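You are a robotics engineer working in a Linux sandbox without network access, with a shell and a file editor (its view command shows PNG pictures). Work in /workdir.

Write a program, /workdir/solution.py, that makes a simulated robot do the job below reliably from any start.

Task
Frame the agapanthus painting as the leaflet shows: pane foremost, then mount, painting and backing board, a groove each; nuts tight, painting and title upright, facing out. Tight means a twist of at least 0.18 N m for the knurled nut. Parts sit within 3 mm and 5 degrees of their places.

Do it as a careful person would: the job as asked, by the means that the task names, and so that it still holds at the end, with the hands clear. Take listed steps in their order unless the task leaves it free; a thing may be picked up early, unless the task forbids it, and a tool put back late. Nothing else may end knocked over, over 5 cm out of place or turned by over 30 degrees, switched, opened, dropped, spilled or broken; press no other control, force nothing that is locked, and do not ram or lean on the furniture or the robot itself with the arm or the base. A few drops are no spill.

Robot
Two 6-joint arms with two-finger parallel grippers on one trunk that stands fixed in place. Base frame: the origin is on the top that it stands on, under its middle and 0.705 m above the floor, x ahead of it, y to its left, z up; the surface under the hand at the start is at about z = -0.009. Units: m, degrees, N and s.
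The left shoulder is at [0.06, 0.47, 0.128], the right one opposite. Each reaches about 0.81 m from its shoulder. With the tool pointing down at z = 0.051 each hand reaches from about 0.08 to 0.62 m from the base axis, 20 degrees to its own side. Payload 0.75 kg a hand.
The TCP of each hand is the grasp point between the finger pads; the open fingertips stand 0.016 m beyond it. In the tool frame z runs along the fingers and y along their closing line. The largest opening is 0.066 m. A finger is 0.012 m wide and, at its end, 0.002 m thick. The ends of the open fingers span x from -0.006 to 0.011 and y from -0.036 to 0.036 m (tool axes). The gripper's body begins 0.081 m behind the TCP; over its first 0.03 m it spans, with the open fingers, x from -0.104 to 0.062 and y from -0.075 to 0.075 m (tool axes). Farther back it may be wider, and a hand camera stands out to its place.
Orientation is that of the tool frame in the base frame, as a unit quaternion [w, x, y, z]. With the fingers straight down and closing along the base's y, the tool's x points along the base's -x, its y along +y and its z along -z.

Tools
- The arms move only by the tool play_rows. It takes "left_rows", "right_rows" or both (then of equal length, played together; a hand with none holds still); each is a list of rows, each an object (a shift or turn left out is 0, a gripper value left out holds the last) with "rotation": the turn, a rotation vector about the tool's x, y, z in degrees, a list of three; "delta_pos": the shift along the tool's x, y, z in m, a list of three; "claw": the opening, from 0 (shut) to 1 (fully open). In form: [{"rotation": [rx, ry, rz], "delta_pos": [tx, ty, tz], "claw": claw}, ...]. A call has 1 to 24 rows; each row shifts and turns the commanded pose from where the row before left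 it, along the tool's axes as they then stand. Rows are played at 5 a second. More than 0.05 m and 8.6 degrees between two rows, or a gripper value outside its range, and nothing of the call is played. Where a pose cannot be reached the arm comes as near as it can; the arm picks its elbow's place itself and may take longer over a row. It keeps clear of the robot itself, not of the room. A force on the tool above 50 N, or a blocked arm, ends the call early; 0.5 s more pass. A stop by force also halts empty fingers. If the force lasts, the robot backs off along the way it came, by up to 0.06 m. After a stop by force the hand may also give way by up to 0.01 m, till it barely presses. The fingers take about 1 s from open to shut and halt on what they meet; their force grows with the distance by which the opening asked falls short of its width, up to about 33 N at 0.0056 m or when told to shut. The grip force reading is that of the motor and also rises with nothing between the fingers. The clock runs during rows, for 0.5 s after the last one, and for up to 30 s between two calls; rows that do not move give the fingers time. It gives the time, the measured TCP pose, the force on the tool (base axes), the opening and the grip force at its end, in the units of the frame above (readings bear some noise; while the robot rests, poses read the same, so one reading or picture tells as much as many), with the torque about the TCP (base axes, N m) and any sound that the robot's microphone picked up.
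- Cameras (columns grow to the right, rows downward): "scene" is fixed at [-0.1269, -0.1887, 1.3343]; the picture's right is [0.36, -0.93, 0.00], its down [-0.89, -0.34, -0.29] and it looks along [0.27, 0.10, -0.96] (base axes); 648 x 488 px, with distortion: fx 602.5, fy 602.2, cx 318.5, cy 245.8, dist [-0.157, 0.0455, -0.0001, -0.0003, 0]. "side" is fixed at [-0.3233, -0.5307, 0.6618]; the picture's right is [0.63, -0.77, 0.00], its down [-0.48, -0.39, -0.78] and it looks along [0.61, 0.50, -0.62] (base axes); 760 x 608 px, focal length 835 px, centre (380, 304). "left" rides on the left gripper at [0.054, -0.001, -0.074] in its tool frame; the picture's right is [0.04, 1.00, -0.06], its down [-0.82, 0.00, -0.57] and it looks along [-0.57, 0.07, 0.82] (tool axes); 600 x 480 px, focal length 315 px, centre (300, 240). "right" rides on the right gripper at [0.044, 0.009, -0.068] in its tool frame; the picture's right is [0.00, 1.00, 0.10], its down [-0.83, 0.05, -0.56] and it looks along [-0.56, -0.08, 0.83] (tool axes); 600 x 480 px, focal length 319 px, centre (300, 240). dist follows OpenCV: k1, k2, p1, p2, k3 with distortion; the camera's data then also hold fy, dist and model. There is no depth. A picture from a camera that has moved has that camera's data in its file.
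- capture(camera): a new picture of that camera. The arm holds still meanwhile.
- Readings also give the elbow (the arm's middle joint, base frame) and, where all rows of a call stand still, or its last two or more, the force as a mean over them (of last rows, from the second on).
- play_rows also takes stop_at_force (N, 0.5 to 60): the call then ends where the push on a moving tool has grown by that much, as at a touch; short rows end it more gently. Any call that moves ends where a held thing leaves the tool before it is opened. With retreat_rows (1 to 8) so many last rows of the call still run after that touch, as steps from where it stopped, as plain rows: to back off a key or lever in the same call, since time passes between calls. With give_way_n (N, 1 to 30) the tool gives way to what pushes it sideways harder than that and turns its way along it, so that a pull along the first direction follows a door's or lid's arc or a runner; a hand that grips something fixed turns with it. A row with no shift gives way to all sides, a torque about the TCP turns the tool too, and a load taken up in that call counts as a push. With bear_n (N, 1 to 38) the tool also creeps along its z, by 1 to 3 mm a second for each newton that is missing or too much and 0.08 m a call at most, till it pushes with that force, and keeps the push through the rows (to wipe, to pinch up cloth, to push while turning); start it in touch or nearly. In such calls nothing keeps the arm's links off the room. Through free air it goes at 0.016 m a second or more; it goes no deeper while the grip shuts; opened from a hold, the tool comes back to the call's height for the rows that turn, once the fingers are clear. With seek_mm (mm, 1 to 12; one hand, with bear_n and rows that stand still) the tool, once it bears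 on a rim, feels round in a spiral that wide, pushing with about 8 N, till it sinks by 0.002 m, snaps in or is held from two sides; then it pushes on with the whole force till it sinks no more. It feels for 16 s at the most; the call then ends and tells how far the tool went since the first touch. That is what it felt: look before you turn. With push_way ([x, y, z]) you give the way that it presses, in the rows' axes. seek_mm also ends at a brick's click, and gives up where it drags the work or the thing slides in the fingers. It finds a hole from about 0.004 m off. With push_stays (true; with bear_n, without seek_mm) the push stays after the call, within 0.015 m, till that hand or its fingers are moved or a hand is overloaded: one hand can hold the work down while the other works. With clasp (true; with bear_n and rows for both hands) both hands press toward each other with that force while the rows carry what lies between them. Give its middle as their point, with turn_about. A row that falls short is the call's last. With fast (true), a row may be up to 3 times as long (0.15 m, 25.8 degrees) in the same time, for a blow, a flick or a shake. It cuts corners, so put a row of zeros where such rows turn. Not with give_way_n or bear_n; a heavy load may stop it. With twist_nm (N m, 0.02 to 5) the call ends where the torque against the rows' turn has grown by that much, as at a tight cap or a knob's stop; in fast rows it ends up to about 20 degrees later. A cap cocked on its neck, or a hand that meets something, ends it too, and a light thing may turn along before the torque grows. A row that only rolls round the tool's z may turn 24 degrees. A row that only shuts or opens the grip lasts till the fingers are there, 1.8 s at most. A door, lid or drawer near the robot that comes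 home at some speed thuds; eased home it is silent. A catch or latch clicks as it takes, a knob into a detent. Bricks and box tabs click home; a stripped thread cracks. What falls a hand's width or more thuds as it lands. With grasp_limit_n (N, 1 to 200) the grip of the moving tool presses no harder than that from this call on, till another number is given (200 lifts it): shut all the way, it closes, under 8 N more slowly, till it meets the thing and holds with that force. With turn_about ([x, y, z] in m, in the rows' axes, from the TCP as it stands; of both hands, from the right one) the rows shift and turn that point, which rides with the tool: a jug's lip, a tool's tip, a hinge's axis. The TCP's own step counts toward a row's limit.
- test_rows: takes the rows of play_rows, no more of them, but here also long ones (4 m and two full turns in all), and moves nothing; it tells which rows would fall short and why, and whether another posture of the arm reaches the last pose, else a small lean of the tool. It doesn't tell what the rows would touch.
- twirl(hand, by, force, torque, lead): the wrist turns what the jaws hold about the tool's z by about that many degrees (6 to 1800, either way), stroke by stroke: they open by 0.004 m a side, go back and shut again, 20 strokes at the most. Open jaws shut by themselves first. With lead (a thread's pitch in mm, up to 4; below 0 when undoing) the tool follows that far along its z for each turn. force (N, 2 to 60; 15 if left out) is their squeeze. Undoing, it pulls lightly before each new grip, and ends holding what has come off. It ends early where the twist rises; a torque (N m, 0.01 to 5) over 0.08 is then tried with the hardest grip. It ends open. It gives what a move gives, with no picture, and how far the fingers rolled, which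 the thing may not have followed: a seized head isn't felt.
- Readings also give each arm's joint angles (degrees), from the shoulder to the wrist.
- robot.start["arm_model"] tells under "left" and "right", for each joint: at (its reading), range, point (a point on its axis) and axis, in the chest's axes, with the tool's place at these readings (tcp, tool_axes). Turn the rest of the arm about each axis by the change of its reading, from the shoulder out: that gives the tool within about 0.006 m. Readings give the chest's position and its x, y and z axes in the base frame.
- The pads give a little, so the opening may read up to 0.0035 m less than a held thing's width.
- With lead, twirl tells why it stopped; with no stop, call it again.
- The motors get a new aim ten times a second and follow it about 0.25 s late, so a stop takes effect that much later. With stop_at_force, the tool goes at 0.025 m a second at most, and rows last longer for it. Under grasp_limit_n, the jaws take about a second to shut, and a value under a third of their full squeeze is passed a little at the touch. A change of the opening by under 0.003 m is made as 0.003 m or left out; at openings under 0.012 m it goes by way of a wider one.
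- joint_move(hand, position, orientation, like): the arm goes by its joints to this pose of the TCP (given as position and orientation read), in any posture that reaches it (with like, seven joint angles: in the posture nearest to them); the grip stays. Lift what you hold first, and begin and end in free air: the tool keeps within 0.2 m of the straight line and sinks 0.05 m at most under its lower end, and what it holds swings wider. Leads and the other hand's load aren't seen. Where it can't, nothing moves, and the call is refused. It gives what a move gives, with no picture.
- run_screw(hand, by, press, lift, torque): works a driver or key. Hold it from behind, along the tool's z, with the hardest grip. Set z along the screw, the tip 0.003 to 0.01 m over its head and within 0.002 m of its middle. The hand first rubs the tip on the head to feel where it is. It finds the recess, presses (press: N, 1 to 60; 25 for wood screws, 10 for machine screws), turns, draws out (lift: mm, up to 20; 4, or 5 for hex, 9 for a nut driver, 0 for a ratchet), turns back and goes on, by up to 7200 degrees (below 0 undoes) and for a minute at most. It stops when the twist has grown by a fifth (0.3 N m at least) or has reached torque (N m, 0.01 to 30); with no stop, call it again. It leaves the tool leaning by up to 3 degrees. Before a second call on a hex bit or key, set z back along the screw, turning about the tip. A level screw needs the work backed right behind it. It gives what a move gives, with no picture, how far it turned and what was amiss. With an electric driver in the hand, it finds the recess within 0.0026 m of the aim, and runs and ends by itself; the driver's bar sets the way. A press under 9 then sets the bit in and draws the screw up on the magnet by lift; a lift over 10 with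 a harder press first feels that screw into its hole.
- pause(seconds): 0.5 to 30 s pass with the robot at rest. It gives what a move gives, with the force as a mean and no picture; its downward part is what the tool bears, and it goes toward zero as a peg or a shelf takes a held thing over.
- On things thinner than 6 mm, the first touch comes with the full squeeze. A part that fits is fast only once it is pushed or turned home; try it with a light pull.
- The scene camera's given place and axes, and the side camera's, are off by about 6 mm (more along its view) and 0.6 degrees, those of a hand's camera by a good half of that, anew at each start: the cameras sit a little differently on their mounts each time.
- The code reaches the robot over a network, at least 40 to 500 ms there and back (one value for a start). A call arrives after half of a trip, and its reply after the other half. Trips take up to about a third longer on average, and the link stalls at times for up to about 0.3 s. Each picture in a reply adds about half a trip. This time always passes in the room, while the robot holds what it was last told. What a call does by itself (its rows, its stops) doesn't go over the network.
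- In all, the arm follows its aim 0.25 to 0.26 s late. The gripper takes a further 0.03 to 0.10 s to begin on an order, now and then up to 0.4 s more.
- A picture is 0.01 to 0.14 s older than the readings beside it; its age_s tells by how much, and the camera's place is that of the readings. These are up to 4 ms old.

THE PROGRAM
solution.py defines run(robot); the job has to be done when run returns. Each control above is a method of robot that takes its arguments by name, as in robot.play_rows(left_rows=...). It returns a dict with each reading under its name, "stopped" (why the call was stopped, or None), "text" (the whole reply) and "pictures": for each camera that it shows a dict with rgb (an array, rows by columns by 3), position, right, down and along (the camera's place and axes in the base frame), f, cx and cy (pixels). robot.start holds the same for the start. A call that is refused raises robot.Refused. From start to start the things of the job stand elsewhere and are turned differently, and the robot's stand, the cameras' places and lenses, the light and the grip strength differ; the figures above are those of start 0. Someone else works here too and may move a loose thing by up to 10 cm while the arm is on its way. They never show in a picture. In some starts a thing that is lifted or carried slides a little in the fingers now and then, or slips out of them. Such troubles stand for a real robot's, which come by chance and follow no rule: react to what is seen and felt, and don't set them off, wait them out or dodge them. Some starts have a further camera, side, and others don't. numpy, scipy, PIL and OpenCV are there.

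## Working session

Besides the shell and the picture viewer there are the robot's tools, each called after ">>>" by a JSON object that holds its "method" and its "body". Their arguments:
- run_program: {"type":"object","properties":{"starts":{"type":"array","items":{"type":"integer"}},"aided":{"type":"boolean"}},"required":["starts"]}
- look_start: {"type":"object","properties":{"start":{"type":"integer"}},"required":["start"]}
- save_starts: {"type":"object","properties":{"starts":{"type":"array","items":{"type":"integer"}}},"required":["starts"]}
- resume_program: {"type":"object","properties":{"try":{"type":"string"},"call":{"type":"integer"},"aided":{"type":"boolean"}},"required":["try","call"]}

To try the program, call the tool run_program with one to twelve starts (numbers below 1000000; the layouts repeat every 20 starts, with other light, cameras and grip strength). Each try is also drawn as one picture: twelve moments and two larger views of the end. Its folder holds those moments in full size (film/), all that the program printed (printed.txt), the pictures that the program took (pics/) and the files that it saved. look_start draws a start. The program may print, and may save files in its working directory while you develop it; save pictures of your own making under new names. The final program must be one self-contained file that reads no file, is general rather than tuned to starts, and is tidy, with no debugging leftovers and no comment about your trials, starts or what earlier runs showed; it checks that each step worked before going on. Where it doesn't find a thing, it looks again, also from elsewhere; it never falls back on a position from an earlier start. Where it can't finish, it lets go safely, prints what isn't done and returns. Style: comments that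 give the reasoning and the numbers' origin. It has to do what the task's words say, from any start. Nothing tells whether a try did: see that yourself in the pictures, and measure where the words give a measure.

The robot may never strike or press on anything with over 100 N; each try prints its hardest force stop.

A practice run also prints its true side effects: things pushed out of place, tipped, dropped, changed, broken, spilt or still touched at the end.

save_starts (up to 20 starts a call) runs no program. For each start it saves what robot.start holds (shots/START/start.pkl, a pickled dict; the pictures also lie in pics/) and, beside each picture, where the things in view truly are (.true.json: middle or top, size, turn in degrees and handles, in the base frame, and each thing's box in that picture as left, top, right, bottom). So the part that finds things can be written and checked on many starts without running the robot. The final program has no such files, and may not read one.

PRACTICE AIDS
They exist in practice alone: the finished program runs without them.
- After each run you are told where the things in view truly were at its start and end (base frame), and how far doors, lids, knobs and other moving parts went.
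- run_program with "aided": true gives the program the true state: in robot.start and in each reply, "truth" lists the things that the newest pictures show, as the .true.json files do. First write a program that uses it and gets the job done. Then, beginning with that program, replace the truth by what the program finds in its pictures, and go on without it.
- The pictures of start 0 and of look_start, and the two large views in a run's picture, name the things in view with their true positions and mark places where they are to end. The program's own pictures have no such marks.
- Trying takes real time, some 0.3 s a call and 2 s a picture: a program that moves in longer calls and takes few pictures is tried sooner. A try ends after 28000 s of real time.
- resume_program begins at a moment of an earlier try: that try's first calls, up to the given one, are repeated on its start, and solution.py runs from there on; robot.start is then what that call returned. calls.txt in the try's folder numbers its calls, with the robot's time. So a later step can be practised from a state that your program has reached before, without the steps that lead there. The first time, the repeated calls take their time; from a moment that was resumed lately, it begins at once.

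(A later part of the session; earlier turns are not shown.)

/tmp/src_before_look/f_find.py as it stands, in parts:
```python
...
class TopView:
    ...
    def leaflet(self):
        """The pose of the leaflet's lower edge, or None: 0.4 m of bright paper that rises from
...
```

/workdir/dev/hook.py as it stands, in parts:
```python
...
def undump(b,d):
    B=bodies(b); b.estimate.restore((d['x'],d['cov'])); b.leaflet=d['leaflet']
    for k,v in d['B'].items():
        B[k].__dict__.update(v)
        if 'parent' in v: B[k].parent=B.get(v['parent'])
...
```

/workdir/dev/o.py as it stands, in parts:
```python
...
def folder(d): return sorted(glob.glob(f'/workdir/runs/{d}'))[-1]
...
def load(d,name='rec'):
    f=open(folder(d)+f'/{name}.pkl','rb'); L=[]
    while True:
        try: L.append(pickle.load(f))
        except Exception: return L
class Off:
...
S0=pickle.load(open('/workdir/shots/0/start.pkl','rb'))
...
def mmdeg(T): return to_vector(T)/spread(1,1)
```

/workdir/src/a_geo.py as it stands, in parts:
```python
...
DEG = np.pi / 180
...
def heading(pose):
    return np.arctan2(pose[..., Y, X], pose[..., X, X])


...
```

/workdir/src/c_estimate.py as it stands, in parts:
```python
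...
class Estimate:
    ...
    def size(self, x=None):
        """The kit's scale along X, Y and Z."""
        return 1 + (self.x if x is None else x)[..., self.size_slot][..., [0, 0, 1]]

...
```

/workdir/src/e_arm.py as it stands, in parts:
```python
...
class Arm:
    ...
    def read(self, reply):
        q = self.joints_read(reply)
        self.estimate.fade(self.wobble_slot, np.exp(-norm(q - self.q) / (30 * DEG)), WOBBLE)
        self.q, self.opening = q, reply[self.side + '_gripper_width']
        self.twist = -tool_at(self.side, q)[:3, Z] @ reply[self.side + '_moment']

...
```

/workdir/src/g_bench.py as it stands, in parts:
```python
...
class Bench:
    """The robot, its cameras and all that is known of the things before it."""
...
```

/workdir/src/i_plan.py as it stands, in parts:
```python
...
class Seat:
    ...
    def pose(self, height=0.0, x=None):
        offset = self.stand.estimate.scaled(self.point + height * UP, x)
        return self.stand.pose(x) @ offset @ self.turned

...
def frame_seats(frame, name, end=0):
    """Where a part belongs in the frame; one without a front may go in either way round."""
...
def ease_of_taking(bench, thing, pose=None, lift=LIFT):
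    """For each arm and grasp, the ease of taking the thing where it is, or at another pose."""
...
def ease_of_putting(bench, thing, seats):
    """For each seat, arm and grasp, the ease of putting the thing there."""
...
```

```bash
cd /workdir && cat src/i_plan.py; cat dev/lg.sh dev/sum.sh dev/hook.py dev/o.py
```

```text
# ------------------------------------------------------------------------------- planning

LIFT = 45                   # mm: parts are taken from straight above, and lifted so far
NUT_LIFT = 24               # mm: that brings the fingertips over a nut on its stud
POST_LIFT = 75              # mm: the same for a post of the frame
WORKABLE, EASY = 0.25, 0.55     # see ease()
SEATED = spread((0.6, 0.4, 2.5), 0.4)   # the play of a part in the frame
IN_PLACE, IN_LINE = 2.5 * MM, 3.5 * DEG     # a little inside what the task allows


class Hold:
    """The ways to grip a kind of part, in mm and degrees: where the fingertips may go (in its
    axes), how the tool may be turned and leant, how wide the part is there, how far its ends
    reach from its middle, and how exactly it has to be aimed."""

    def __init__(self, xs, y, zs, yaws, tilts, best_tilt, width, opening, reach=0,
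                 tolerance=spread((0.45, 0.55, 1.2), (1.5, 0.6, 0.3)), pad=PAD_MIDDLE):
        xs, zs, yaws, tilts = np.array(list(itertools.product(xs, zs, yaws, tilts)), float).T
        # The fingertip is 9 mm wide; the heights are meant for its lower corner.
        self.tips = np.c_[xs, y + 0 * xs, zs + 4.5 * np.abs(np.sin(tilts * DEG))]
        self.turns = pointing_down(yaws * DEG, tilts * DEG) @ shift(-pad, 0, -FINGERTIP)
        self.width, self.opening = width * MM, opening * MM
        self.best_tilt, self.reach, self.tolerance = best_tilt, reach, tolerance

    def dislike(self, grasps):
        """Off its middle, or held less deep, a part turns in the fingers more easily."""
        xs, _, zs = carry(grasps, FINGERTIP * UP).T / MM
        tilts = np.arcsin(grasps[:, Z, X]) / DEG
        return 0.25 * (xs / 50) ** 2 + 0.1 * ((tilts - self.best_tilt) / 30) ** 2 + 0.06 * zs


# Leant by 35 degrees, the hand's camera looks straight down.
SHEET_HOLD = Hold(range(-45, 46, 15), 0, [SHEET_TOP - 24], (0, 180), range(-30, 66, 6), 30,
                  width=3, opening=26, reach=SHEET_X)
NUT_HOLD = Hold([0], 0, [4], range(0, 360, 20), (0, 15, 30, 42, 54), 0, width=2 * NUT_RADIUS,
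                opening=46, tolerance=spread((0.5, 0.5, 1.2), (1.5, 1.5, 20)), pad=0)
HOLDS = {
    **dict.fromkeys(SHEETS, SHEET_HOLD), **dict.fromkeys(NUTS, NUT_HOLD),
    'rail': Hold(range(-45, 46, 15), 0, [4], (0, 180), range(-30, 61, 6), 30,
                 width=2 * RAIL_Y, opening=56, reach=STUD_X),
    # Across its faces the gripper's body would meet the frame, so the title is held by its ends.
    'title': Hold([0], 0, (11.5, 17), (90, 270), range(-60, 61, 3), 39, width=2 * TITLE_X,
                  opening=66, reach=TITLE_X, tolerance=spread((0.5, 0.4, 1.2), (1.5, 1, 0.5))),
    # Dragged by its top the frame would tip, so a post is held as low as the fingers reach.
    'frame': Hold((-80, 80), STUD_Y, [80], (0, 180), range(4, 61, 8), 40,
                  width=POST_Y[1] - POST_Y[0], opening=60),
}


class Seat:
    """A place for a part: a point (mm) of its stand, and a pose from there. Heights above it,
    in mm: where the part enters (0 on the table), is let go, and is clear to be carried."""

    def __init__(self, stand, point=(0, 0, 0), turned=np.eye(4), mouth=0.0, let_go=0.0,
                 clear=LIFT, slack=SEATED):
        self.stand, self.point, self.turned = stand, np.array(point, float), turned
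        self.mouth, self.let_go, self.clear, self.slack = mouth, let_go, clear, slack

    def pose(self, height=0.0, x=None):
        offset = self.stand.estimate.scaled(self.point + height * UP, x)
        return self.stand.pose(x) @ offset @ self.turned

    def posture(self, arm, grasp, height):
        """The posture that holds the part so high over its place."""
        straight = min(height, self.mouth or height)
        pose = self.pose(straight)
        return raised(arm.joints(pose @ grasp), pose[:3, 3], arm.side, (height - straight) * MM)

    def receive(self, thing):
        """Take it that the thing has been let go here."""
        thing.put(self.stand, self.slack, lambda x: self.pose(0, x))
        if self.slack is IN_SLOT:
            thing.home = self

    def miss(self, thing):
        """How far the thing's corners are from their places; a nut may be turned any way."""
        corners = np.array(list(itertools.product(*zip(thing.shape.low, thing.shape.high))))
        corners[:, :2] *= thing.shape is not NUT
        return norm(carry(thing.pose(), corners) - carry(self.pose(), corners), axis=1).max()

    def holds(self, thing):
        lean = np.arccos(min(thing.pose()[:3, Z] @ self.pose()[:3, Z], 1))
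        return thing.parent is self.stand and self.miss(thing) < IN_PLACE and lean < IN_LINE


def frame_seats(frame, name, end=0):
    """Where a part belongs in the frame; one without a front may go in either way round."""
    either_way = turn(Z, np.array([0, np.pi]))
    if name in SHEETS:
        # The fingers stay above the other sheets, so this one slides the last bit by itself.
        return [Seat(frame, (0, GROOVE_Y[name], GROOVE_FLOOR), turned, POST_TOP - GROOVE_FLOOR, 27,
                     STUD_TOP - GROOVE_FLOOR + 15)
                for turned in either_way[:1 if name == 'painting' else 2]]
    if name == 'rail':
        return [Seat(frame, (0, STUD_Y, POST_TOP), turned, STUD_TOP - POST_TOP, clear=55)
                for turned in either_way]
    if name == 'title':
        return [Seat(frame, (0, TITLE_Y, TITLE_FLOOR), mouth=BASE_TOP - TITLE_FLOOR, clear=35,
                     slack=spread((0.6, 0.4, 1.5), (3, 0.4, 0.4)))]
    return [Seat(frame, (end * STUD_X, STUD_Y, STUD_TOP - LEAD_IN), turned, LEAD_IN, clear=30)
            for turned in turn(Z, np.arange(0, 360, 40) * DEG)]


def table_seat(bench, pose):
    return Seat(bench.table, turned=shift(*pose[:2, 3]) @ turn(Z, heading(pose)), slack=NUDGED)


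def stand_seat(stand, y, turned=np.eye(4), let_go=0.0):
    floor = RACK_FLOOR if stand.name in RACKS else HOLDER_FLOOR
    return Seat(stand, (0, y, floor), turned, stand.shape.high[Z] / MM - floor, let_go,
                slack=IN_SLOT)


def grasps_of(thing):
    """The tool's poses, in the thing's axes, that there are to choose from."""
    if isinstance(thing.parent, Arm):
        return inv(thing.on_parent())[None]
    return thing.estimate.scaled(HOLDS[thing.name].tips) @ HOLDS[thing.name].turns


def ease(arm, q, opening, room):
    """How well the arm passes each row of postures: 0 at the limit, and 1 with 12 degrees left
    in each joint, 4 mm round the fingers' ends and 20 mm round the rest."""
    result = np.minimum(joint_room(q).min(1) / (12 * DEG), 1)
    result[np.abs(np.diff(q, axis=1)).max((1, 2)) > 40 * DEG] = -9      # a joint would flip over
    gaps = room.gaps(*arm.balls(q[result > 0], hand_balls(opening))).min(1)
    gaps = np.minimum(gaps[:, :TIP_BALLS].min(1) / (4 * MM), gaps[:, TIP_BALLS:].min(1) / (20 * MM))
    result[result > 0] = np.minimum(result[result > 0], gaps)
    return result


def ease_of_taking(bench, thing, pose=None, lift=LIFT):
    """For each arm and grasp, the ease of taking the thing where it is, or at another pose."""
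    if pose is None and isinstance(thing.parent, Arm):
        return np.array([[1.0 if arm is thing.parent else -9] for arm in bench.arms.values()])
    pose = upright(thing.pose() if pose is None else pose)
    poses = np.array([shift(z=share * lift * MM) @ pose for share in (0, 0.5, 1)])
    tools, room = poses @ grasps_of(thing)[:, None], bench.room(without=[thing])
    return np.array([ease(arm, arm.joints(tools), HOLDS[thing.name].opening, room)
                     for arm in bench.arms.values()])


def ease_of_putting(bench, thing, seats):
    """For each seat, arm and grasp, the ease of putting the thing there."""
    grasps, room = grasps_of(thing), bench.room(without=[thing])

    def postures(seat, arm):
        heights = seat.let_go, (seat.let_go + seat.mouth) / 2, seat.mouth, seat.clear
        return np.stack([seat.posture(arm, grasps, height) for height in heights], 1)

    return np.array([[ease(arm, postures(seat, arm), HOLDS[thing.name].opening, room)
                      for arm in bench.arms.values()] for seat in seats])


def ease_of_screwing(bench, nut, seat):
    """For each arm and grasp; the hand has to stand plumb to roll the nut round."""
    plumb = grasps_of(nut)[:, Z, Z] < -0.999
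    return np.where(plumb, ease_of_taking(bench, nut, seat.pose(), NUT_LIFT), -9)


class Plan:
    """The best arm, grasp and seat for bringing a thing to one of these seats."""

    def __init__(self, bench, thing, seats):
        self.thing, self.hold, grasps = thing, HOLDS[thing.name], grasps_of(thing)
        taking, putting = ease_of_taking(bench, thing), ease_of_putting(bench, thing, seats)
        least = np.minimum(taking, putting)
        scores = least + 0.1 * (taking + putting) + (least > WORKABLE) - self.hold.dislike(grasps)
        # After a trouble, chance has a say, so that the same thing is not tried over and over.
        scores += np.random.default_rng(thing.troubles).uniform(0, 0.15 * thing.troubles, least.shape)
        seat, arm, grasp = best = np.unravel_index(scores.argmax(), scores.shape)
        self.seat, self.arm, self.grasp = seats[seat], list(bench.arms.values())[arm], grasps[grasp]
        self.ease = least[best]


def footprint_gaps(room, thing, poses):
    """The clearance round a thing's lowest part, if it stood at each of these poses."""
    low, high = thing.shape.boxes[0] * thing.estimate.size()
    rim = np.array(outline(*np.c_[low, high][:2], 8 * MM))
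    points = np.linspace(rim[:, 0], rim[:, 1], 14).reshape(-1, 3)
    return room.gaps(carry(poses, points), 0, floor=False).min(-1)


def resting_places(bench, thing):
    """Seats where a thing can be left for a while: a free slot for a plate, else the table."""
    if thing.name in LOOSE:
        random, room = np.random.default_rng(0), bench.room(without=[thing])
        spots = [table_seat(bench, shift(x, y) @ turn(Z, yaw)) for x, y, yaw in
                 random.uniform((0.08, -0.36, -np.pi), (0.5, 0.36, np.pi), (900, 3))]
        return [spot for spot in spots if footprint_gaps(room, thing, spot.pose()) > 25 * MM]
    # A rack's slots are deeper than the title's foot below the fingers.
    return [stand_seat(rack, y, turned, 6 * (thing.name == 'title'))
            for rack in map(bench.things.get, RACKS) for y in both(RACK_SLOT_Y)
            for turned in turn(Z, np.array([0, np.pi]))
            if all(rider.on_parent()[Y, 3] * y < 0 for rider in bench.riders(rack))]


def relay_plan(bench, thing, seats):
    """The plan that sets a thing down where a hand can take it anew for its seat, or None."""
    taking, putting = ease_of_taking(bench, thing), ease_of_putting(bench, thing, seats).max(0)
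    best, best_ease = None, WORKABLE
    for spot in resting_places(bench, thing):
        least = np.minimum(ease_of_taking(bench, thing, spot.pose()), putting).max()
        if least > best_ease:
            least = min(least, np.minimum(taking, ease_of_putting(bench, thing, [spot])).max())
        if least > best_ease:
            best, best_ease = spot, least
        if best_ease > 0.8:
            break
    return best and Plan(bench, thing, [best])


def transfer_plan(bench, thing, seats):
    """Straight to a seat if that is workable; else to where the thing can be taken anew."""
    plan = Plan(bench, thing, seats)
    if plan.ease < WORKABLE:
        plan = relay_plan(bench, thing, seats) or plan
    if plan.ease <= 0 and isinstance(thing.parent, Arm):
        plan = Plan(bench, thing, resting_places(bench, thing))
    if plan.ease <= 0:
        raise Trouble(f'no hand can bring the {thing.name} to its place')
    return plan


def outlook(bench, thing, seats, least=-np.inf):
    """How easily the thing can be fitted where the frame stands, if that is above least.
    It may be set down and taken anew on the way, but for a plate that is the last resort."""
    result = ease_of_screwing(bench, thing, seats[0]).max() if thing.shape is NUT else 1
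    if result > least and thing.parent is not bench.frame:
        taking, putting = ease_of_taking(bench, thing), ease_of_putting(bench, thing, seats[:2])
        if thing.name in LOOSE:
            return min(result, taking.max(), putting.max())
        relayed = 0.4 * np.minimum(taking.max(1, keepdims=True), putting).max()
        result = min(result, max(np.minimum(taking, putting).max(), relayed))
    return result


def drag_tools(poses, grasps):
    """The tool's poses for each grasp: coming on, dragging the frame through poses, going off."""
    tools, off = poses @ grasps[..., None, :, :], shift(z=-POST_LIFT * MM)
    return np.concatenate([tools[..., :1, :, :] @ off, tools, tools[..., -1:, :, :] @ off], -3)


def drag_plan(bench, thing, seats):
    """The arm, the grasp and the poses for the shortest drag of the frame after which the thing
    is easy to fit, or else for the one that helps most. None if none helps."""
    frame, random = bench.frame, np.random.default_rng(0)
    start, base, grasps = upright(frame.pose()), frame.base, grasps_of(frame)
    grasps = grasps[grasps[:, X, Z] * grasps[:, X, 3] < 0]      # those from outside
    room = bench.room(without=[frame] + bench.riders(frame))
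    # Between the racks only moves along the frame's own axes pass, so these are drawn more
    # often (the cube), and a turn may be left till late. It counts by the way of the frame's ends.
    moves = random.normal(size=(2000, 3)) ** 3
    moves *= np.linspace(0.015, 0.22, len(moves))[:, None] / norm(moves, axis=1, keepdims=True)
    shares = np.linspace(0, 1, 9)
    least_gaps = np.minimum(footprint_gaps(room, frame, start) + (5 * shares - 2) * MM, 10 * MM)
    best, best_outlook = None, outlook(bench, thing, seats) + 0.1
    for (x, y, arc), delay in zip(moves, itertools.cycle((1, 1, 3))):
        poses = np.array([start @ shift(share * x, share * y) @ turn(Z, share ** delay * arc / 0.11)
                          for share in shares])
        if (footprint_gaps(room, frame, poses) < least_gaps).any():
            continue
        eases = np.array([ease(arm, arm.joints(drag_tools(poses, grasps)), HOLDS['frame'].opening,
                               room) for arm in bench.arms.values()])
        if eases.max() < WORKABLE + 0.15:
            continue
        frame.base = inv(bench.table.pose()) @ poses[-1] @ inv(start) @ bench.table.pose() @ base
        after, frame.base = outlook(bench, thing, seats, best_outlook), base
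        if after > best_outlook:
            scores = eases - HOLDS['frame'].dislike(grasps)
            arm, grasp = np.unravel_index(scores.argmax(), scores.shape)
            best, best_outlook = (list(bench.arms.values())[arm], grasps[grasp], poses), after + 0.03
            if after > EASY + 0.15:
                break
    return best
#!/bin/sh
# lg.sh RUN FROM TO [exclude] [names to keep in look lines]
awk -v a=$2 -v b=$3 -v k="${5:-.}" '$1>=a && $1<=b { if ($3=="look") { s=$1" look "$4; for(i=5;i<NF;i+=2) if ($i ~ k) s=s" "$i" "$(i+1); print s } else { $2=""; print } }' /workdir/runs/$1/log.txt | grep -Ev "${4:-travel}" | sed 's/  */ /g; s/\[ /[/g; s/ calls [0-9.]*s//; s/-> True//; s/-0\. /0 /g; s/\. / /g; s/ *\] */] /g' | sed "s,; the commanded pose.*,,; s,play_rows stopped ,,; s, -> (, (,; s,-> [-0-9.]* (1),," | cut -c1-150
#!/bin/sh
# sum.sh RUNPREFIX: troubles etc. per start
for d in /workdir/runs/$1*; do echo "## $(basename $d)"; grep -E "!!!!!|DONE|DRAG|SOUND|STOP|RELAY|cpu" $d/log.txt | sed 's/  */ /g; s/ calls [0-9.]*s//; s,; the commanded pose.*,,; s/^ //; s/!!!!! TROUBLE/!!/; s/play_rows stopped //; s/__init__ PLAN//' | awk '{ $2=""; if ($3=="DONE") printf "%s:%s@%s ", substr($4,1,4),$NF,$1; else print "\n  " substr($0,1,140) }' | grep -v '^$'; done


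import pickle, time, os, traceback
class Rec:
    def __init__(s, robot):
        s.r = robot; s.start = robot.start; s.Refused = robot.Refused
        s.f = open('rec.pkl', 'wb'); pickle.dump(('start', {}, robot.start), s.f); s.n = 0; s.last = robot.start; s.truth=[]
    def __getattr__(s, name):
        def call(**kw):
            out = getattr(s.r, name)(**kw); s.n += 1
            if name!='capture': s.last = out
            s.truth=out.get('truth',[])
            pickle.dump((name, kw, out), s.f); s.f.flush()
            if out.get('stopped'): LOG('STOP',name,out['stopped'])
            if 'ound' in out.get('text','').replace('round','').replace('found',''): LOG('SOUND',[l for l in out['text'].split('\n') if 'ound' in l])
            return out
        return call
np.set_printoptions(precision=1,suppress=True,linewidth=200)
_log=open('log.txt','w'); R=None
def LOG(*a): print('%3d %5.0f'%(R.n,R.last.get('clock',0)),*a,file=_log,flush=True)
def overlay(b,L,k=1): return np.hstack([overlay1(b,L,p,k) for p in L.pictures])
def overlay1(b,L,p,k):
    im=cv2.resize(p.rgb[:,:,::-1],None,fx=k,fy=k,interpolation=cv2.INTER_CUBIC); im=(255*(im/255.)**0.75).astype(np.uint8)
    for t in b.known():
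        m=Marks(p,t,b.known())
        for u,g,s in zip(m.pixels,m.tangents,m.spans):
            a,c=[tuple((((u+.5+e*g*s*.15)*k-.5)*16).astype(int).tolist()) for e in(1,-1)]
            cv2.line(im,a,c,(0,255,0) if L.confirms(t) else (0,0,255),1,cv2.LINE_AA,4)
    return im
def bodies(b): return {'table':b.table,**b.things,**{'cam '+k:v for k,v in b.cameras.items()},**{'arm '+k:v for k,v in b.arms.items()}}
def dump(b):
    B=bodies(b); name={id(v):k for k,v in B.items()}
    return dict(x=b.estimate.x.copy(),cov=b.estimate.cov.copy(),leaflet=b.leaflet,
        B={k:{**{f:(v.__dict__[f]) for f in('base','slack','pivot','q','opening','command','command_known','learnt','turned','troubles') if f in v.__dict__},**({'parent':name.get(id(v.parent))} if hasattr(v,'parent') else {})} for k,v in B.items()})
def undump(b,d):
    B=bodies(b); b.estimate.restore((d['x'],d['cov'])); b.leaflet=d['leaflet']
    for k,v in d['B'].items():
        B[k].__dict__.update(v)
        if 'parent' in v: B[k].parent=B.get(v['parent'])
def short(t): return t.name[:4] if 'rack' not in t.name else t.name[0]+'rck'
_look=Bench.look; _st=open('states.pkl','wb')
def look(self,*cameras):
    pickle.dump((R.n+1,cameras,dump(self)),_st); _st.flush()
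    p=_look(self,*cameras)
    LOG('look',''.join(c[0] for c in cameras),' '.join('%s %d'%(short(t),q*99) for t,q in p.fits.items() if q is not None))
    cv2.imwrite('o%03d.jpg'%R.n,overlay(self,p,2)); return p
Bench.look=look
def traced(cls,name,fmt=lambda *a,**k:''):
    f=getattr(cls,name)
    def g(*a,**k):
        t=time.process_time(); n=R.n
        try: r=f(*a,**k)
        except Trouble as e: LOG(name,fmt(*a,**k),'TROUBLE',e); raise
        LOG(name,fmt(*a,**k),'->','%.3f'%r if isinstance(r,float) else r if isinstance(r,(bool,str,np.bool_)) else '','(%d calls %.1fs)'%(R.n-n,time.process_time()-t)); return r
    setattr(cls,name,g)
traced(Bench,'find',lambda s,t,p:t.name+' %s'%p.fits.get(t))
traced(Arm,'travel',lambda s,q,*a:s.side[0]+' %s'%np.round(q/DEG).astype(int))
traced(Arm,'settle',lambda s,g,t,w=np.eye(4),**k:s.side[0]+' %s'%(to_vector(inv(g)@s.pose()@w)/spread(1,1)))
def TR(*names): return [(t['name'][:9],t['centre'],t['yaw'],t['tilt']) for t in R.truth if any(n in t['name'] for n in names)]
def resumed0(robot,d,n,first=None):
    global R
    R=Rec(robot); R.start=pickle.load(open(f'/workdir/runs/{first or d}/rec.pkl','rb'))[2]; b=Bench(R)
    undump(b,pickle.load(open(f'/workdir/runs/{d}/ck{n}.pkl','rb'))); return b
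import copyreg
def save_job(j):
    r=j.bench.robot; j.bench.robot=None
    def flat(s): return s and dict(s.__dict__,stand=[k for k,v in bodies(j.bench).items() if v is s.stand][0])
    pickle.dump(dict(dump(j.bench),fitted={t.name:flat(s) for t,s in j.fitted.items()},home={n:flat(t.home) for n,t in j.bench.things.items()}),open('ck%d.pkl'%R.n,'wb')); j.bench.robot=r
def resumed(robot,d,n):
    b=resumed0(robot,d,n); j=Job.__new__(Job); j.bench=b; D=pickle.load(open(f'/workdir/runs/{d}/ck{n}.pkl','rb'))
    def seat(f): return f and Seat(**dict(f,stand=bodies(b)[f['stand']]))
    j.fitted={b.things[k]:seat(v) for k,v in D.get('fitted',{}).items()}
    for k,v in D.get('home',{}).items(): b.things[k].home=seat(v)
    return j
_step=Job.step
def step(j,t,seats,w):
    LOG('=====',t.name); save_job(j)
    try: _step(j,t,seats,w)
    except Trouble as e: LOG('!!!!! TROUBLE',e); raise
    if t in j.fitted: LOG('DONE',t.name,'miss %.1f'%(j.fitted[t].miss(t)/MM))
Job.step=step
def P3(T): return '(%.0f %.0f %.0f)'%(T[0,3]/MM,T[1,3]/MM,heading(T)/DEG)
def mmdeg(T): return to_vector(T)/spread(1,1)
def inhand(s): return mmdeg(s.grasp@s.thing.on_parent()) if s.thing.parent is s.arm else None
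traced(Transfer,'__init__',lambda s,p:'PLAN %s %s ease %.2f tilt %.0f %s'%(p.thing.name,p.arm.side,p.ease,np.arcsin(p.grasp[Z,X])/DEG,'' if p.seat.stand is s.bench.frame else 'RELAY '+P3(p.seat.pose())))
traced(Transfer,'take',lambda s:'w %.1f'%(s.arm.opening/MM))
traced(Transfer,'measure',lambda s,*a:'%s d %.2f in %s'%((s.offsets()/MM).ravel(),s.doubt()/MM,inhand(s)))
traced(Transfer,'nod',lambda s,h:'%g %s'%(h,(s.offsets()/MM).ravel()))
traced(Transfer,'release',lambda s:mmdeg(inv(s.seat.pose())@s.thing.pose()))
traced(Screwing,'check_seating',lambda s:mmdeg(inv(s.seat.pose())@s.nut.pose())[:3])
traced(Screwing,'take_hold',lambda s,a:'%.0f w %.1f n %d frame %s'%(a/DEG,s.arm.opening/MM,len(s.stroke),P3(s.bench.frame.pose())))
_lg=Screwing.let_go
def let_go(s): LOG('  twist',' '.join('%.0f:%.2f'%x for x in TW[-14:])); _lg(s)
Screwing.let_go=let_go
TW=[]
_send=Arm.send
def send(a,*p,**k):
    r=_send(a,*p,**k); TW.append((a.q[5]/DEG,a.twist)); return r
Arm.send=send
_grip=Arm.grip
def grip(a,*p,**k): TW.clear(); return _grip(a,*p,**k)
Arm.grip=grip
_drag=drag_frame
def drag_frame(a,g,poses):
    try: _drag(a,g,poses)
    finally: LOG('DRAG',a.side,P3(poses[0]),'to',P3(poses[-1]),'got',P3(a.bench.frame.pose()))
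_run=run
def run(robot):
    global R
    R=Rec(robot)
    try: _run(R)
    except Exception: print(traceback.format_exc()[-600:])
    LOG('cpu %.0f'%time.process_time())
"""offline: at(run,n) -> bench in the state before look n, with robot giving that picture"""
import pickle,glob,sys,time,os,json,functools
os.chdir('/tmp')
exec(''.join(open(f).read() for f in sorted(glob.glob('/workdir/src/[a-z]_*.py'))))
_h=open('/workdir/dev/hook.py').read(); exec(_h[_h.index('def overlay'):_h.index('_look=')])
os.chdir('/workdir')
np.set_printoptions(precision=2,suppress=True,linewidth=200); cv2.setNumThreads(1)
def folder(d): return sorted(glob.glob(f'/workdir/runs/{d}'))[-1]
@functools.lru_cache(2)
def load(d,name='rec'):
    f=open(folder(d)+f'/{name}.pkl','rb'); L=[]
    while True:
        try: L.append(pickle.load(f))
        except Exception: return L
class Off:
    class Refused(Exception): pass
    def __init__(s,start): s.start=s.now=start
    def capture(s,camera): return s.now.get(camera,s.now)
S0=pickle.load(open('/workdir/shots/0/start.pkl','rb'))
def looks(d): return [(n,c) for n,c,_ in load(d,'states')]
def at(d,n):
    b=Bench(Off(S0)); n,c,st=[s for s in load(d,'states') if s[0]==n][0]; undump(b,st); c=(c,) if isinstance(c,str) else c; b.robot.now={r[1]['camera']:r[2] for r in load(d)[n:n+2][::-1] if r[0]=='capture'}; return b,c
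def grid(ims,cols,out='/workdir/v/m.png'):
    h=max(i.shape[0] for i in ims); w=max(i.shape[1] for i in ims)
    ims=[np.pad(i,((0,h-i.shape[0]),(0,w-i.shape[1]),(0,0))) for i in ims]
    while len(ims)%cols: ims.append(ims[0]*0)
    cv2.imwrite(out,np.vstack([np.hstack(ims[i:i+cols]) for i in range(0,len(ims),cols)]))
def fits(p): return ' '.join('%s %d'%(short(t),q*99) for t,q in p.fits.items() if q is not None)
def mmdeg(T): return to_vector(T)/spread(1,1)
```

```bash
cd /workdir && cat src/d_vision.py
```

```text
# --------------------------------------------------------------------------------- vision

TO_LUMA_CHROMA = np.array([[0.3, 0.59, 0.11], [0.7, -0.59, -0.11], [-0.3, -0.59, 0.89]])
TO_YELLOWNESS = np.array([[20, 50, -70], [-30, 30, 0], [4, 4, 0]])
DIRECTIONS = 8              # classes of edge direction in the coarse search
MARK_SPACING = 7            # px between the samples along an edge
GOOD_FIT = 0.55             # a right fit finds some 85 % of its edges, a wrong one under 40 %


def camera_pose(data):
    axes = Rotation.from_matrix(np.c_[data['right'], data['down'], data['along']])
    return from_vector(np.r_[data['position'], axes.as_rotvec()])


def gradient(image):
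    smooth = cv2.GaussianBlur(image.astype('f'), (0, 0), 0.7)
    return [cv2.Scharr(smooth, -1, 1 - axis, axis, scale=1 / 32) for axis in (X, Y)]


def ray_hits(eye, points, boxes, reach=1.0, skin=0.2 * MM):
    """Whether the rays from eye toward the points enter a box before reach times their length."""
    way = points - eye
    way = np.where(np.abs(way) < 1e-12, 1e-12, way)[:, None]
    first, second = (boxes[:, 0] + skin - eye) / way, (boxes[:, 1] - skin - eye) / way
    enter, leave = np.minimum(first, second).max(2), np.maximum(first, second).min(2)
    return ((enter < leave) & (enter < reach) & (leave > 0)).any(1)


def best_step(score, slopes, widths, draws):
    """Cross-entropy search along whitened modes, while the score is blurred less and less."""
    random = np.random.default_rng(0)
    count = slopes.shape[-1]
    steps = random.normal(size=(draws, count)) * random.uniform(0.2, 1.5, (draws, 1))
    metric = slopes.T @ slopes / len(slopes)
    for width in widths:
        best = steps[np.argsort(0.5 * (steps ** 2).sum(1) - score(steps, width))[:25]]
        scatter = np.linalg.cholesky(inv(metric / (0.4 * width) ** 2 + 3 * np.eye(count)))
        steps = np.repeat(best, 30, 0)
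        steps = np.vstack([best, steps + random.normal(size=steps.shape) @ scatter.T])
    return best[0]


class Marks:
    """Sample points on those edges of a thing that a picture should show."""

    def __init__(self, picture, thing, others=()):
        view = picture.view(thing)
        back = inv(view)
        edges = thing.shape.edges_from(back[:3, 3])
        rays = carry(view, edges)
        rays /= norm(rays, axis=2, keepdims=True)
        lengths = picture.focal[X] * norm(rays[:, 0] - rays[:, 1], axis=1)
        spacing = MARK_SPACING * (2 if thing.shape.clear else 1)    # faint edges: average more
        counts = np.where(lengths > 1.4, np.clip(np.round(lengths / spacing - 0.3), 1, 24), 0)
        edge = np.repeat(np.arange(len(edges)), counts.astype(int))
        place = np.concatenate([(np.arange(count) + 0.7) / (count + 0.4) for count in counts])
        along = edges[edge, 1] - edges[edge, 0]
        points = edges[edge, 0] + place[:, None] * along
        seen = carry(view, points)
        pixels = picture.project(seen)
        tangents = picture.project(carry(view, points + 1e-3 * along)) - pixels
        spans = norm(tangents, axis=1) + 1e-12
        tangents /= spans[:, None]
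        normals = np.c_[-tangents[:, Y], tangents[:, X]]
        metres = seen[:, Z] / picture.focal[X]

        def on_thing(offset):
            beside = seen + np.pad(normals, ((0, 0), (0, 1))) * offset * metres[:, None]
            return ray_hits(back[:3, 3], carry(back, beside), thing.shape.boxes, np.inf, 0)

        keep = picture.shows(seen)
        weights = np.ones(len(points))
        if thing.shape is not NUT:
            keep &= ~ray_hits(back[:3, 3], points, thing.shape.boxes)
            # A crease may not show at all, and close to the outline it would be taken for that.
            crease = on_thing(0.2) & on_thing(-0.2)
            keep &= ~crease | (on_thing(2.5) & on_thing(-2.5))
            weights[crease] = 0.5
        for other in others:
            if other is not thing and not other.shape.clear:
                into = inv(picture.view(other))
                keep &= ~ray_hits(into[:3, 3], carry(into, seen), other.shape.boxes)
        self.picture, self.thing, self.count = picture, thing, int(keep.sum())
        self.points, self.pixels, self.weights = points[keep], pixels[keep], weights[keep]
        self.tangents, self.normals, self.metres = tangents[keep], normals[keep], metres[keep]
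        self.spans = np.minimum(spans * 1e3 / counts[edge], spacing)[keep]
        # A third of a pixel of noise and 0.2 mm of error in the shape; the marks of one edge
        # share their error, so that they count as three at most.
        self.noise = np.hypot(0.35, 0.2 * MM / self.metres) * (1.4 if thing.shape is NUT else 1)
        self.share = 1 / (1 + np.bincount(edge[keep], minlength=len(edges))[edge[keep]] / 3)
        middle = picture.project(carry(view, (thing.shape.low + thing.shape.high) / 2))
        outward = np.sign(((self.pixels - middle) * self.normals).sum(1))
        self.bleed = outward * (0.7 if thing.shape is NUT else 0)
        angles = np.arctan2(self.normals[:, Y], self.normals[:, X])
        self.directions = np.round(angles * DIRECTIONS / np.pi).astype(int) % DIRECTIONS

    def pixels_at(self, x):
        return self.picture.project(carry(self.picture.view(self.thing, x), self.points))

    def offsets(self, x):
        """How far the marks move along their normals with the state x."""
        return ((self.pixels_at(x) - self.pixels) * self.normals).sum(-1)

    def crossings(self, reach):
        """Where edges cross each mark's normal (px from the mark), and how strong they are."""
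        offsets, shape = np.arange(-reach, reach + 0.1, 0.5), self.thing.shape
        places = np.linspace(-0.4, 0.4, 7 if shape.clear else 3)
        slopes = self.picture.brass_gradient if shape is NUT else self.picture.gradient
        across = 0
        for place in places:
            start = self.pixels + place * self.spans[:, None] * self.tangents
            grid = (start[:, None] + offsets[:, None] * self.normals[:, None]).astype('f')
            for axis in (X, Y):
                across = across + (cv2.remap(slopes[axis], grid, None, cv2.INTER_CUBIC)
                                   * self.normals[:, axis, None, None])
        # In units of the faintest edge that counts, in grey levels a pixel.
        size = norm(across, axis=2) / len(places) / (1.0 if shape.clear else 2.0)
        before, here, after = size[:, :-4], size[:, 2:-2], size[:, 4:]
        bulge = 2 * here - before - after
        peak = (here >= size[:, 1:-3]) & (here > size[:, 3:-1]) & (here > 1) & (bulge > 0)
        refined = offsets[2:-2] + np.clip((after - before) / np.maximum(2 * bulge, 1e-6), -0.5, 0.5)
        return refined, np.where(peak, np.minimum(here, 7), 0)


def joined(all_marks, *names):
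    return [np.concatenate([getattr(marks, name) for marks in all_marks]) for name in names]


class Picture:
    """One camera's picture, with what the robot itself hides in it."""

    def __init__(self, data, camera, robot_balls):
        self.rgb, self.camera = np.asarray(data['rgb']), camera
        self.focal = np.array([data['f'], data.get('fy', data['f'])])
        self.centre = np.array([data['cx'], data['cy']]) - 0.5      # pixel middles are whole
        self.distortion = data.get('dist')
        self.extent = np.array(self.rgb.shape[1::-1])
        self.gradient = gradient(self.rgb @ TO_LUMA_CHROMA.T)
        # Brass is told by its hue alone, which neither its glitter nor its shadow changes.
        self.brass_gradient = gradient(np.log(self.rgb + 12.0) @ TO_YELLOWNESS.T)
        self.edge_distances = None
        self.robot_depth = np.full(self.rgb.shape[:2], np.inf, 'f')
        centres, radii = carry(inv(camera.pose()), robot_balls[0]), robot_balls[1] + 1.5 * MM
        for index in np.argsort(-centres[:, Z]):
            centre, radius = centres[index], radii[index]
            if centre[Z] > max(radius, 0.45 * norm(centre)):
                size = int(self.focal[X] * radius * norm(centre) / centre[Z] ** 2) + 2
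                middle = tuple(int(value) for value in self.project(centre))
                cv2.circle(self.robot_depth, middle, size, float(centre[Z] - radius), -1)
        # The balls are larger than the robot, which is dark grey: what is not, lies beside it.
        logs = np.log(cv2.GaussianBlur(self.rgb.astype('f'), (0, 0), 0.8) + 12)
        covered = np.isfinite(self.robot_depth)
        logs -= np.median(logs[covered | ~covered.any()], axis=0)
        light = logs.mean(2)
        grey = (light < 0.7) & (norm(logs - light[..., None], axis=2) < 0.22)
        grey = cv2.morphologyEx(grey.astype('u1'), cv2.MORPH_OPEN, np.ones((2, 2)))
        self.robot_depth[cv2.dilate(grey, np.ones((5, 5))) == 0] = np.inf

    def view(self, thing, x=None):
        return inv(self.camera.pose(x)) @ thing.stretched(x)

    def project(self, points):
        flat = points[..., :2] / np.maximum(points[..., 2:], 0.01)
        if self.distortion is not None:
            k1, k2, p1, p2, k3 = self.distortion
            square = np.minimum((flat ** 2).sum(-1, keepdims=True), 1.0)
            skew = 2 * (p2 * flat[..., :1] + p1 * flat[..., 1:])
            flat = (flat * (1 + square * (k1 + square * (k2 + square * k3)) + skew)
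                    + square * [p2, p1])
        return flat * self.focal + self.centre

    def lookup(self, pixels):
        """Rows and columns for these pixel places, and whether they lie well in the picture."""
        whole = np.round(pixels).astype(int)
        inside = np.clip(whole, 3, self.extent - 4)
        return inside[..., Y], inside[..., X], (inside == whole).all(-1)

    def shows(self, points):
        """Whether points (camera axes) lie in the picture and are not hidden by the robot."""
        rows, columns, inside = self.lookup(self.project(points))
        return inside & (points[..., Z] > 0.03) & (points[..., Z] < self.robot_depth[rows, columns])

    def colours(self, points):
        """The colours at points of the base frame, and whether each point is in view."""
        seen = carry(inv(self.camera.pose()), points)
        rows, columns, _ = self.lookup(self.project(seen))
        return self.rgb[rows, columns].astype(float), self.shows(seen)

    def nearness(self, pixels, directions, width):
        """From 1 on an edge of the same direction to 0 far off; 0.3 where nothing can be seen."""
        if self.edge_distances is None:
            gx, gy = self.gradient
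            xx, yy, xy = (gx * gx).sum(2), (gy * gy).sum(2), (gx * gy).sum(2)
            angle, strength = np.arctan2(2 * xy, xx - yy) / 2, 20 * np.sqrt(xx + yy)
            edges = cv2.Canny((strength * np.cos(angle)).astype('i2'),
                              (strength * np.sin(angle)).astype('i2'), 60, 140, L2gradient=True)
            self.edge_distances = np.array([cv2.distanceTransform(
                ((edges == 0) | (np.cos(2 * (angle - k * np.pi / DIRECTIONS)) < 0.75)).astype('u1'),
                cv2.DIST_L2, 3) for k in range(DIRECTIONS)])
        rows, columns, inside = self.lookup(pixels)
        near = 1 / (1 + (self.edge_distances[directions, rows, columns] / width) ** 2)
        return np.where(inside & np.isinf(self.robot_depth[rows, columns]), near, 0.3)


class Look:
    """Pictures of one moment. They are fitted together, before the arms move again."""

    def __init__(self, estimate, pictures):
        self.estimate, self.pictures, self.picture = estimate, pictures, pictures[0]
        self.fits = {}          # for each thing, the share of its edges that was found

    def marks(self, things, others):
        all_marks = [Marks(picture, thing, others) for picture in self.pictures for thing in things]
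        return [marks for marks in all_marks if marks.count]

    def align(self, things, others):
        """Bring things to within some pixels of their edges, if they may be farther off."""
        all_marks = self.marks(things, others)
        counts = [marks.count for marks in all_marks]
        if sum(counts) < 8:
            return
        some = slice(None, None, 1 + sum(counts) // 400)
        modes, slopes = self.estimate.modes(lambda x: np.concatenate(
            [marks.pixels_at(x) for marks in all_marks], -2)[..., some, :], 8)
        doubt = np.sqrt(2 * (slopes ** 2).sum() / len(slopes))
        if doubt < 7:
            return
        owners = np.repeat([marks.picture for marks in all_marks], counts)[some]
        pixels, directions, weights = (
            values[some] for values in joined(all_marks, 'pixels', 'directions', 'weights'))

        def score(steps, width):
            moved, total = pixels + (steps @ slopes.T).reshape(len(steps), -1, 2), 0
            for picture in self.pictures:
                own = owners == picture
                total += 2 * picture.nearness(moved[:, own], directions[own], width) @ weights[own]
            return total

        step = best_step(score, slopes, np.geomspace(min(doubt / 2, 10), 1.4, 7), 2500)
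        self.estimate.absorb(modes, step, slopes.T @ slopes / len(slopes) / 1.5 ** 2)

    def fit(self, thing, others, least=GOOD_FIT):
        """Fit a thing's edges, take the result in if enough of them are found, and tell so."""
        before = self.estimate.snapshot()
        # From above, little else of the frame shows than the rail and the nuts on it.
        group = [thing] + [other for other in others if other.parent is thing and other.name in LOOSE]
        if not thing.shape.clear:
            self.align(group, others)
        self.fits[thing] = self.refine(self.marks(group, others))
        if not self.confirms(thing, least):
            self.estimate.restore(before)
        return self.confirms(thing, least)

    def refine(self, all_marks):
        """Move marks onto edges. Gives the share that found one, or None for too few marks."""
        estimate = self.estimate
        if sum(marks.count for marks in all_marks) < 8:
            return None
        worth, share, noise, bleed, metres = joined(all_marks, 'weights', 'share', 'noise',
                                                    'bleed', 'metres')

        def offsets(x):
            return np.concatenate([marks.offsets(x) for marks in all_marks], -1)

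        # The last mode changes no state: colour bleeds, so that a nut may look larger than it is.
        modes, slopes = estimate.modes(offsets, 2 + 6 * len(all_marks))
        modes, slopes = np.pad(modes, ((0, 0), (0, 1))), np.c_[slopes, bleed]
        doubt = norm(slopes, axis=1)
        if worth.sum() < min(4 + 2 * doubt.mean(), 14):     # a chance match is too likely
            return None
        reach = np.clip(round(3 * doubt.max()), 7, 30)
        found, strength = np.concatenate([marks.crossings(reach) for marks in all_marks], 1)
        step, index = np.zeros(slopes.shape[1]), np.arange(len(found))

        def score(steps, width):
            # A lone edge on a mark's normal is strong evidence, one among many is weak.
            blurred = cv2.GaussianBlur(strength, (0, 1), 2 * width)
            odds = np.log(0.3 + 0.7 * blurred / (strength.mean(1, keepdims=True) + 0.1))
            bins = np.round(2 * steps @ slopes.T).astype(int) + odds.shape[1] // 2
            return odds[index, bins.clip(0, odds.shape[1] - 1)] @ (worth * share ** 0.5)

        if doubt.mean() > 0.7:
            step = best_step(score, slopes, np.geomspace(max(doubt.mean() / 2, 1), 0.6, 5), 1500)
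        for width in (3, 2.5, 2, 2, 1.7, 1.7):
            window = width * noise
            misses = found - (offsets(estimate.x + modes @ step) + step[-1] * bleed)[:, None]
            nearest = (np.log(strength + 1e-300) - 0.5 * (misses / window[:, None]) ** 2).argmax(1)
            miss = np.where(strength[index, nearest] > 0, misses[index, nearest], 1e3)
            weights = worth * share / (noise * (1 + (miss / window) ** 2)) ** 2
            information = (slopes.T * weights) @ slopes
            step = np.linalg.solve(np.eye(len(step)) + information,
                                   (slopes.T * weights) @ (miss + slopes @ step))
        # From afar, neighbouring edges blur into one, so such a picture is trusted less.
        estimate.absorb(modes, step, information / max(np.median(metres) / MM, 1) ** 3)
        return np.average(np.abs(miss) < 2 * noise, weights=worth)

    def follow(self, thing, others):
        """Fit a known thing. If that goes badly it may have slipped, so it is tried afresh."""
        before = self.estimate.snapshot()
        self.fit(thing, others)
        first, after = self.fits[thing], self.estimate.snapshot()
        if first is not None and first < 0.85:
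            self.estimate.restore(before)
            thing.loosen(thing.slack)
            if not self.fit(thing, others, max(first + 0.12, GOOD_FIT)):
                self.estimate.restore(after)
                self.fits[thing] = first

    def confirms(self, thing, least=GOOD_FIT):
        return (self.fits.get(thing) or 0) >= least
```

```bash
cd /workdir && python3 dev/judge.py 032; sh dev/sum.sh 032_start143; sh dev/sum.sh 032_start145
```

```text
_start140 pane 0.6 moun 0.3 pain 6.3 back 243.8/T2 rail 191.3 titl 261.1/Y-2
_start141 pane 1.1 moun 0.7 pain 0.8 back 0.7 rail 0.5 titl 0.3 nut- 1.1 nut+ 0.5
_start142 pane 1.4 moun 0.1 pain 0.9 back 0.8 rail 1.5 titl 1.1 nut- 0.8 nut+ 0.7
_start143 pane 0.5 moun 0.6 pain 0.9 back 216.6/T2 rail 214.8 titl 259.4/Y29
_start144 pane 0.3 moun 0.2 pain 0.4 back 0.3 rail 1.7 titl 0.8 nut+ 0.6 nut- 0.9
_start145 pane 0.7 moun 1.4 pain 208.0/T4/Y-179 back 205.5/T2 rail 259.2 titl 257.1/Y-179
_start146 pane 1.3 moun 0.6 pain 0.8 back 1.0 rail 1.1 titl 1.2 nut+ 0.9 nut- 1.1
_start147 pane 0.8 moun 0.9 pain 0.7 back 0.7 rail 0.5 titl 0.9 nut- 1.1 nut+ 0.9
_start148 pane 120.8/T21 moun 266.2/T2 pain 205.2/T3/Y160 back 217.3/T2 rail 292.2 titl 314.5/Y160
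_start150 pane 0.7 moun 1.3 pain 0.8 back 0.7 rail 0.6 titl 275.2/Y13
## 032_start143
pane:1.2@159 moun:0.7@206 pain:0.9@250 
  256  !! no hand can bring the backing board to its place
  257  !! no hand can bring the backing board to its place
  258  !! no hand can bring the backing board to its place
  259  !! no hand can bring the backing board to its place
  260  !! no hand can bring the backing board to its place
  261  !! no hand can bring the backing board to its place
  262  !! no hand can bring the backing board to its place
  263  !! no hand can bring the backing board to its place
  264  !! no hand can bring the backing board to its place
  265  !! no hand can bring the backing board to its place
  265  cpu 552
## 032_start145
pane:0.7@99 moun:0.8@134 
  139  !! no hand can bring the painting to its place
  140  !! no hand can bring the painting to its place
  141  !! no hand can bring the painting to its place
  142  !! no hand can bring the painting to its place
  143  !! no hand can bring the painting to its place
  144  !! no hand can bring the painting to its place
  145  !! no hand can bring the painting to its place
  146  !! no hand can bring the painting to its place
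  147  !! no hand can bring the painting to its place
  148  !! no hand can bring the painting to its place
  148  cpu 56
```

```bash
cd /workdir && ls runs/032_start143/ck* runs/032_start145/ck* | tr '\n' ' ' | sed 's,runs/032_start,,g'; cat > /tmp/a.py <<'E'
exec(open('/workdir/dev/o.py').read())
def ck(d,n=None):
    fs=sorted(glob.glob(folder(d)+'/ck*.pkl'),key=lambda f:int(f.split('ck')[-1][:-4]))
    f=fs[-1] if n is None else folder(d)+'/ck%d.pkl'%n
    b=Bench(Off(S0)); undump(b,pickle.load(open(f,'rb'))); return b
for d,name in(('032_start143','backing board'),('032_start145','painting')):
    b=ck(d); t=b.things[name]; seats=frame_seats(b.frame,name)
    print(d,'size',b.estimate.size(),'leaf',b.leaflet[:3,3] if b.leaflet is not None else None, heading(b.leaflet)/DEG)
    for k,v in b.things.items(): print('  ',k,mmdeg(v.pose()))
    tk=ease_of_taking(b,t); pt=ease_of_putting(b,t,seats)
    print('take',tk.max(1),'put',pt.max(2), np.minimum(tk,pt).max())
    T=load(d)[0][2]['truth']
    for x in T: print('  T',x['name'],x['centre'],x['yaw'])
E
OMP_NUM_THREADS=1 python3 /tmp/a.py
```

```text
143/ck113.pkl 143/ck159.pkl 143/ck206.pkl 143/ck250.pkl 143/ck256.pkl 143/ck257.pkl 143/ck258.pkl 143/ck259.pkl 143/ck260.pkl 143/ck261.pkl 143/ck262.pkl 143/ck263.pkl 143/ck264.pkl 143/ck33.pkl 143/ck73.pkl 145/ck134.pkl 145/ck139.pkl 145/ck140.pkl 145/ck141.pkl 145/ck142.pkl 145/ck143.pkl 145/ck144.pkl 145/ck145.pkl 145/ck146.pkl 145/ck147.pkl 145/ck27.pkl 145/ck99.pkl 032_start143 size [0.97 0.97 1.  ] leaf [ 0.48  0.07 -0.01] -96.0
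   frame [ 286.22   52.86   -3.12   -0.03    0.   -121.65]
   left rack [285.85 294.35  -3.26   0.01   0.   -91.79]
   right rack [ 271.73 -167.12   -3.38   -0.02   -0.03  -91.68]
   rail [120.16  76.18  -3.33   0.02  -0.01 -87.5 ]
   holder [ 146.17 -163.32   -3.24   -0.     -0.    -91.73]
   mount [ 285.13   53.73   34.47   -0.62   -0.02 -121.43]
   painting [ 291.94   48.29   30.4     0.31    0.36 -121.58]
   backing board [ 315.14 -169.09    1.55    2.24   -2.38  -91.28]
   title [ 146.41 -162.01    0.95   -5.61    5.76  -91.11]
   first nut [ 46.97 269.64  -3.25  -0.    -0.     0.34]
   second nut [ 168.25 -294.78   -3.23    0.     -0.      2.34]
   pane [ 280.25   56.89   28.41   -0.09   -0.19 -121.62]
take [1. 1.] put [[-0.07 -0.01]
 [-0.07 -0.01]] -0.005979119445450301
  T standing frame [0.285, 0.052, 0.077] -122.0
  T acrylic pane [0.239, 0.295, 0.054] -92.0
  T blue window mount [0.228, -0.167, 0.054] -92.0
  T agapanthus painting [0.326, 0.292, 0.054] -92.0
  T backing board [0.312, -0.169, 0.054] -92.0
  T top rail [0.119, 0.076, 0.006] 92.0
  T title plate [0.144, -0.164, 0.013] -92.0
  T knurled nut [0.046, 0.269, 0.006] -166.0
  T knurled nut [0.167, -0.296, 0.006] 5.0
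  T framing leaflet [0.564, 0.038, 0.13] -96.0
032_start145 size [0.97 0.97 0.91] leaf [ 0.45 -0.07 -0.01] -97.0
   frame [299.4   20.27  -6.6    0.02   0.02  83.4 ]
   left rack [318.19 219.87  -6.65   0.01   0.   -96.28]
   right rack [ 272.24 -192.95   -6.62   -0.01   -0.01  -96.2 ]
   rail [108.68 153.04  -6.64   0.     0.01 -54.27]
   holder [ 165.68 -181.13   -6.63   -0.01   -0.    -96.27]
   mount [300.05  20.67  23.09   0.09  -0.04 -96.54]
   painting [361.48 215.3   -2.48  -2.44   2.72 -96.31]
   backing board [273.55 226.11  -2.97   1.42  -1.58 -96.26]
   title [ 165.41 -181.13   -3.34   -0.12    0.12  -96.21]
   first nut [151.25 -95.18  -6.7   -0.    -0.     0.07]
   second nut [373.82 -45.29  -6.66   0.     0.     1.04]
   pane [307.37  18.43  28.95   0.01   0.88 -96.59]
take [ 1.   -0.22] put [[-0.12 -0.29]] -0.12268472475341488
  T standing frame [0.301, 0.018, 0.066] 83.0
  T acrylic pane [0.315, -0.199, 0.045] -96.0
  T blue window mount [0.23, -0.19, 0.046] -96.0
  T agapanthus painting [0.365, 0.213, 0.045] -96.0
  T backing board [0.274, 0.223, 0.045] -96.0
  T top rail [0.11, 0.151, 0.002] -54.0
  T title plate [0.167, -0.183, 0.008] -96.0
  T knurled nut [0.153, -0.097, 0.002] -41.0
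  T knurled nut [0.375, -0.047, 0.002] -147.0
  T framing leaflet [0.535, -0.099, 0.119] -97.0
```

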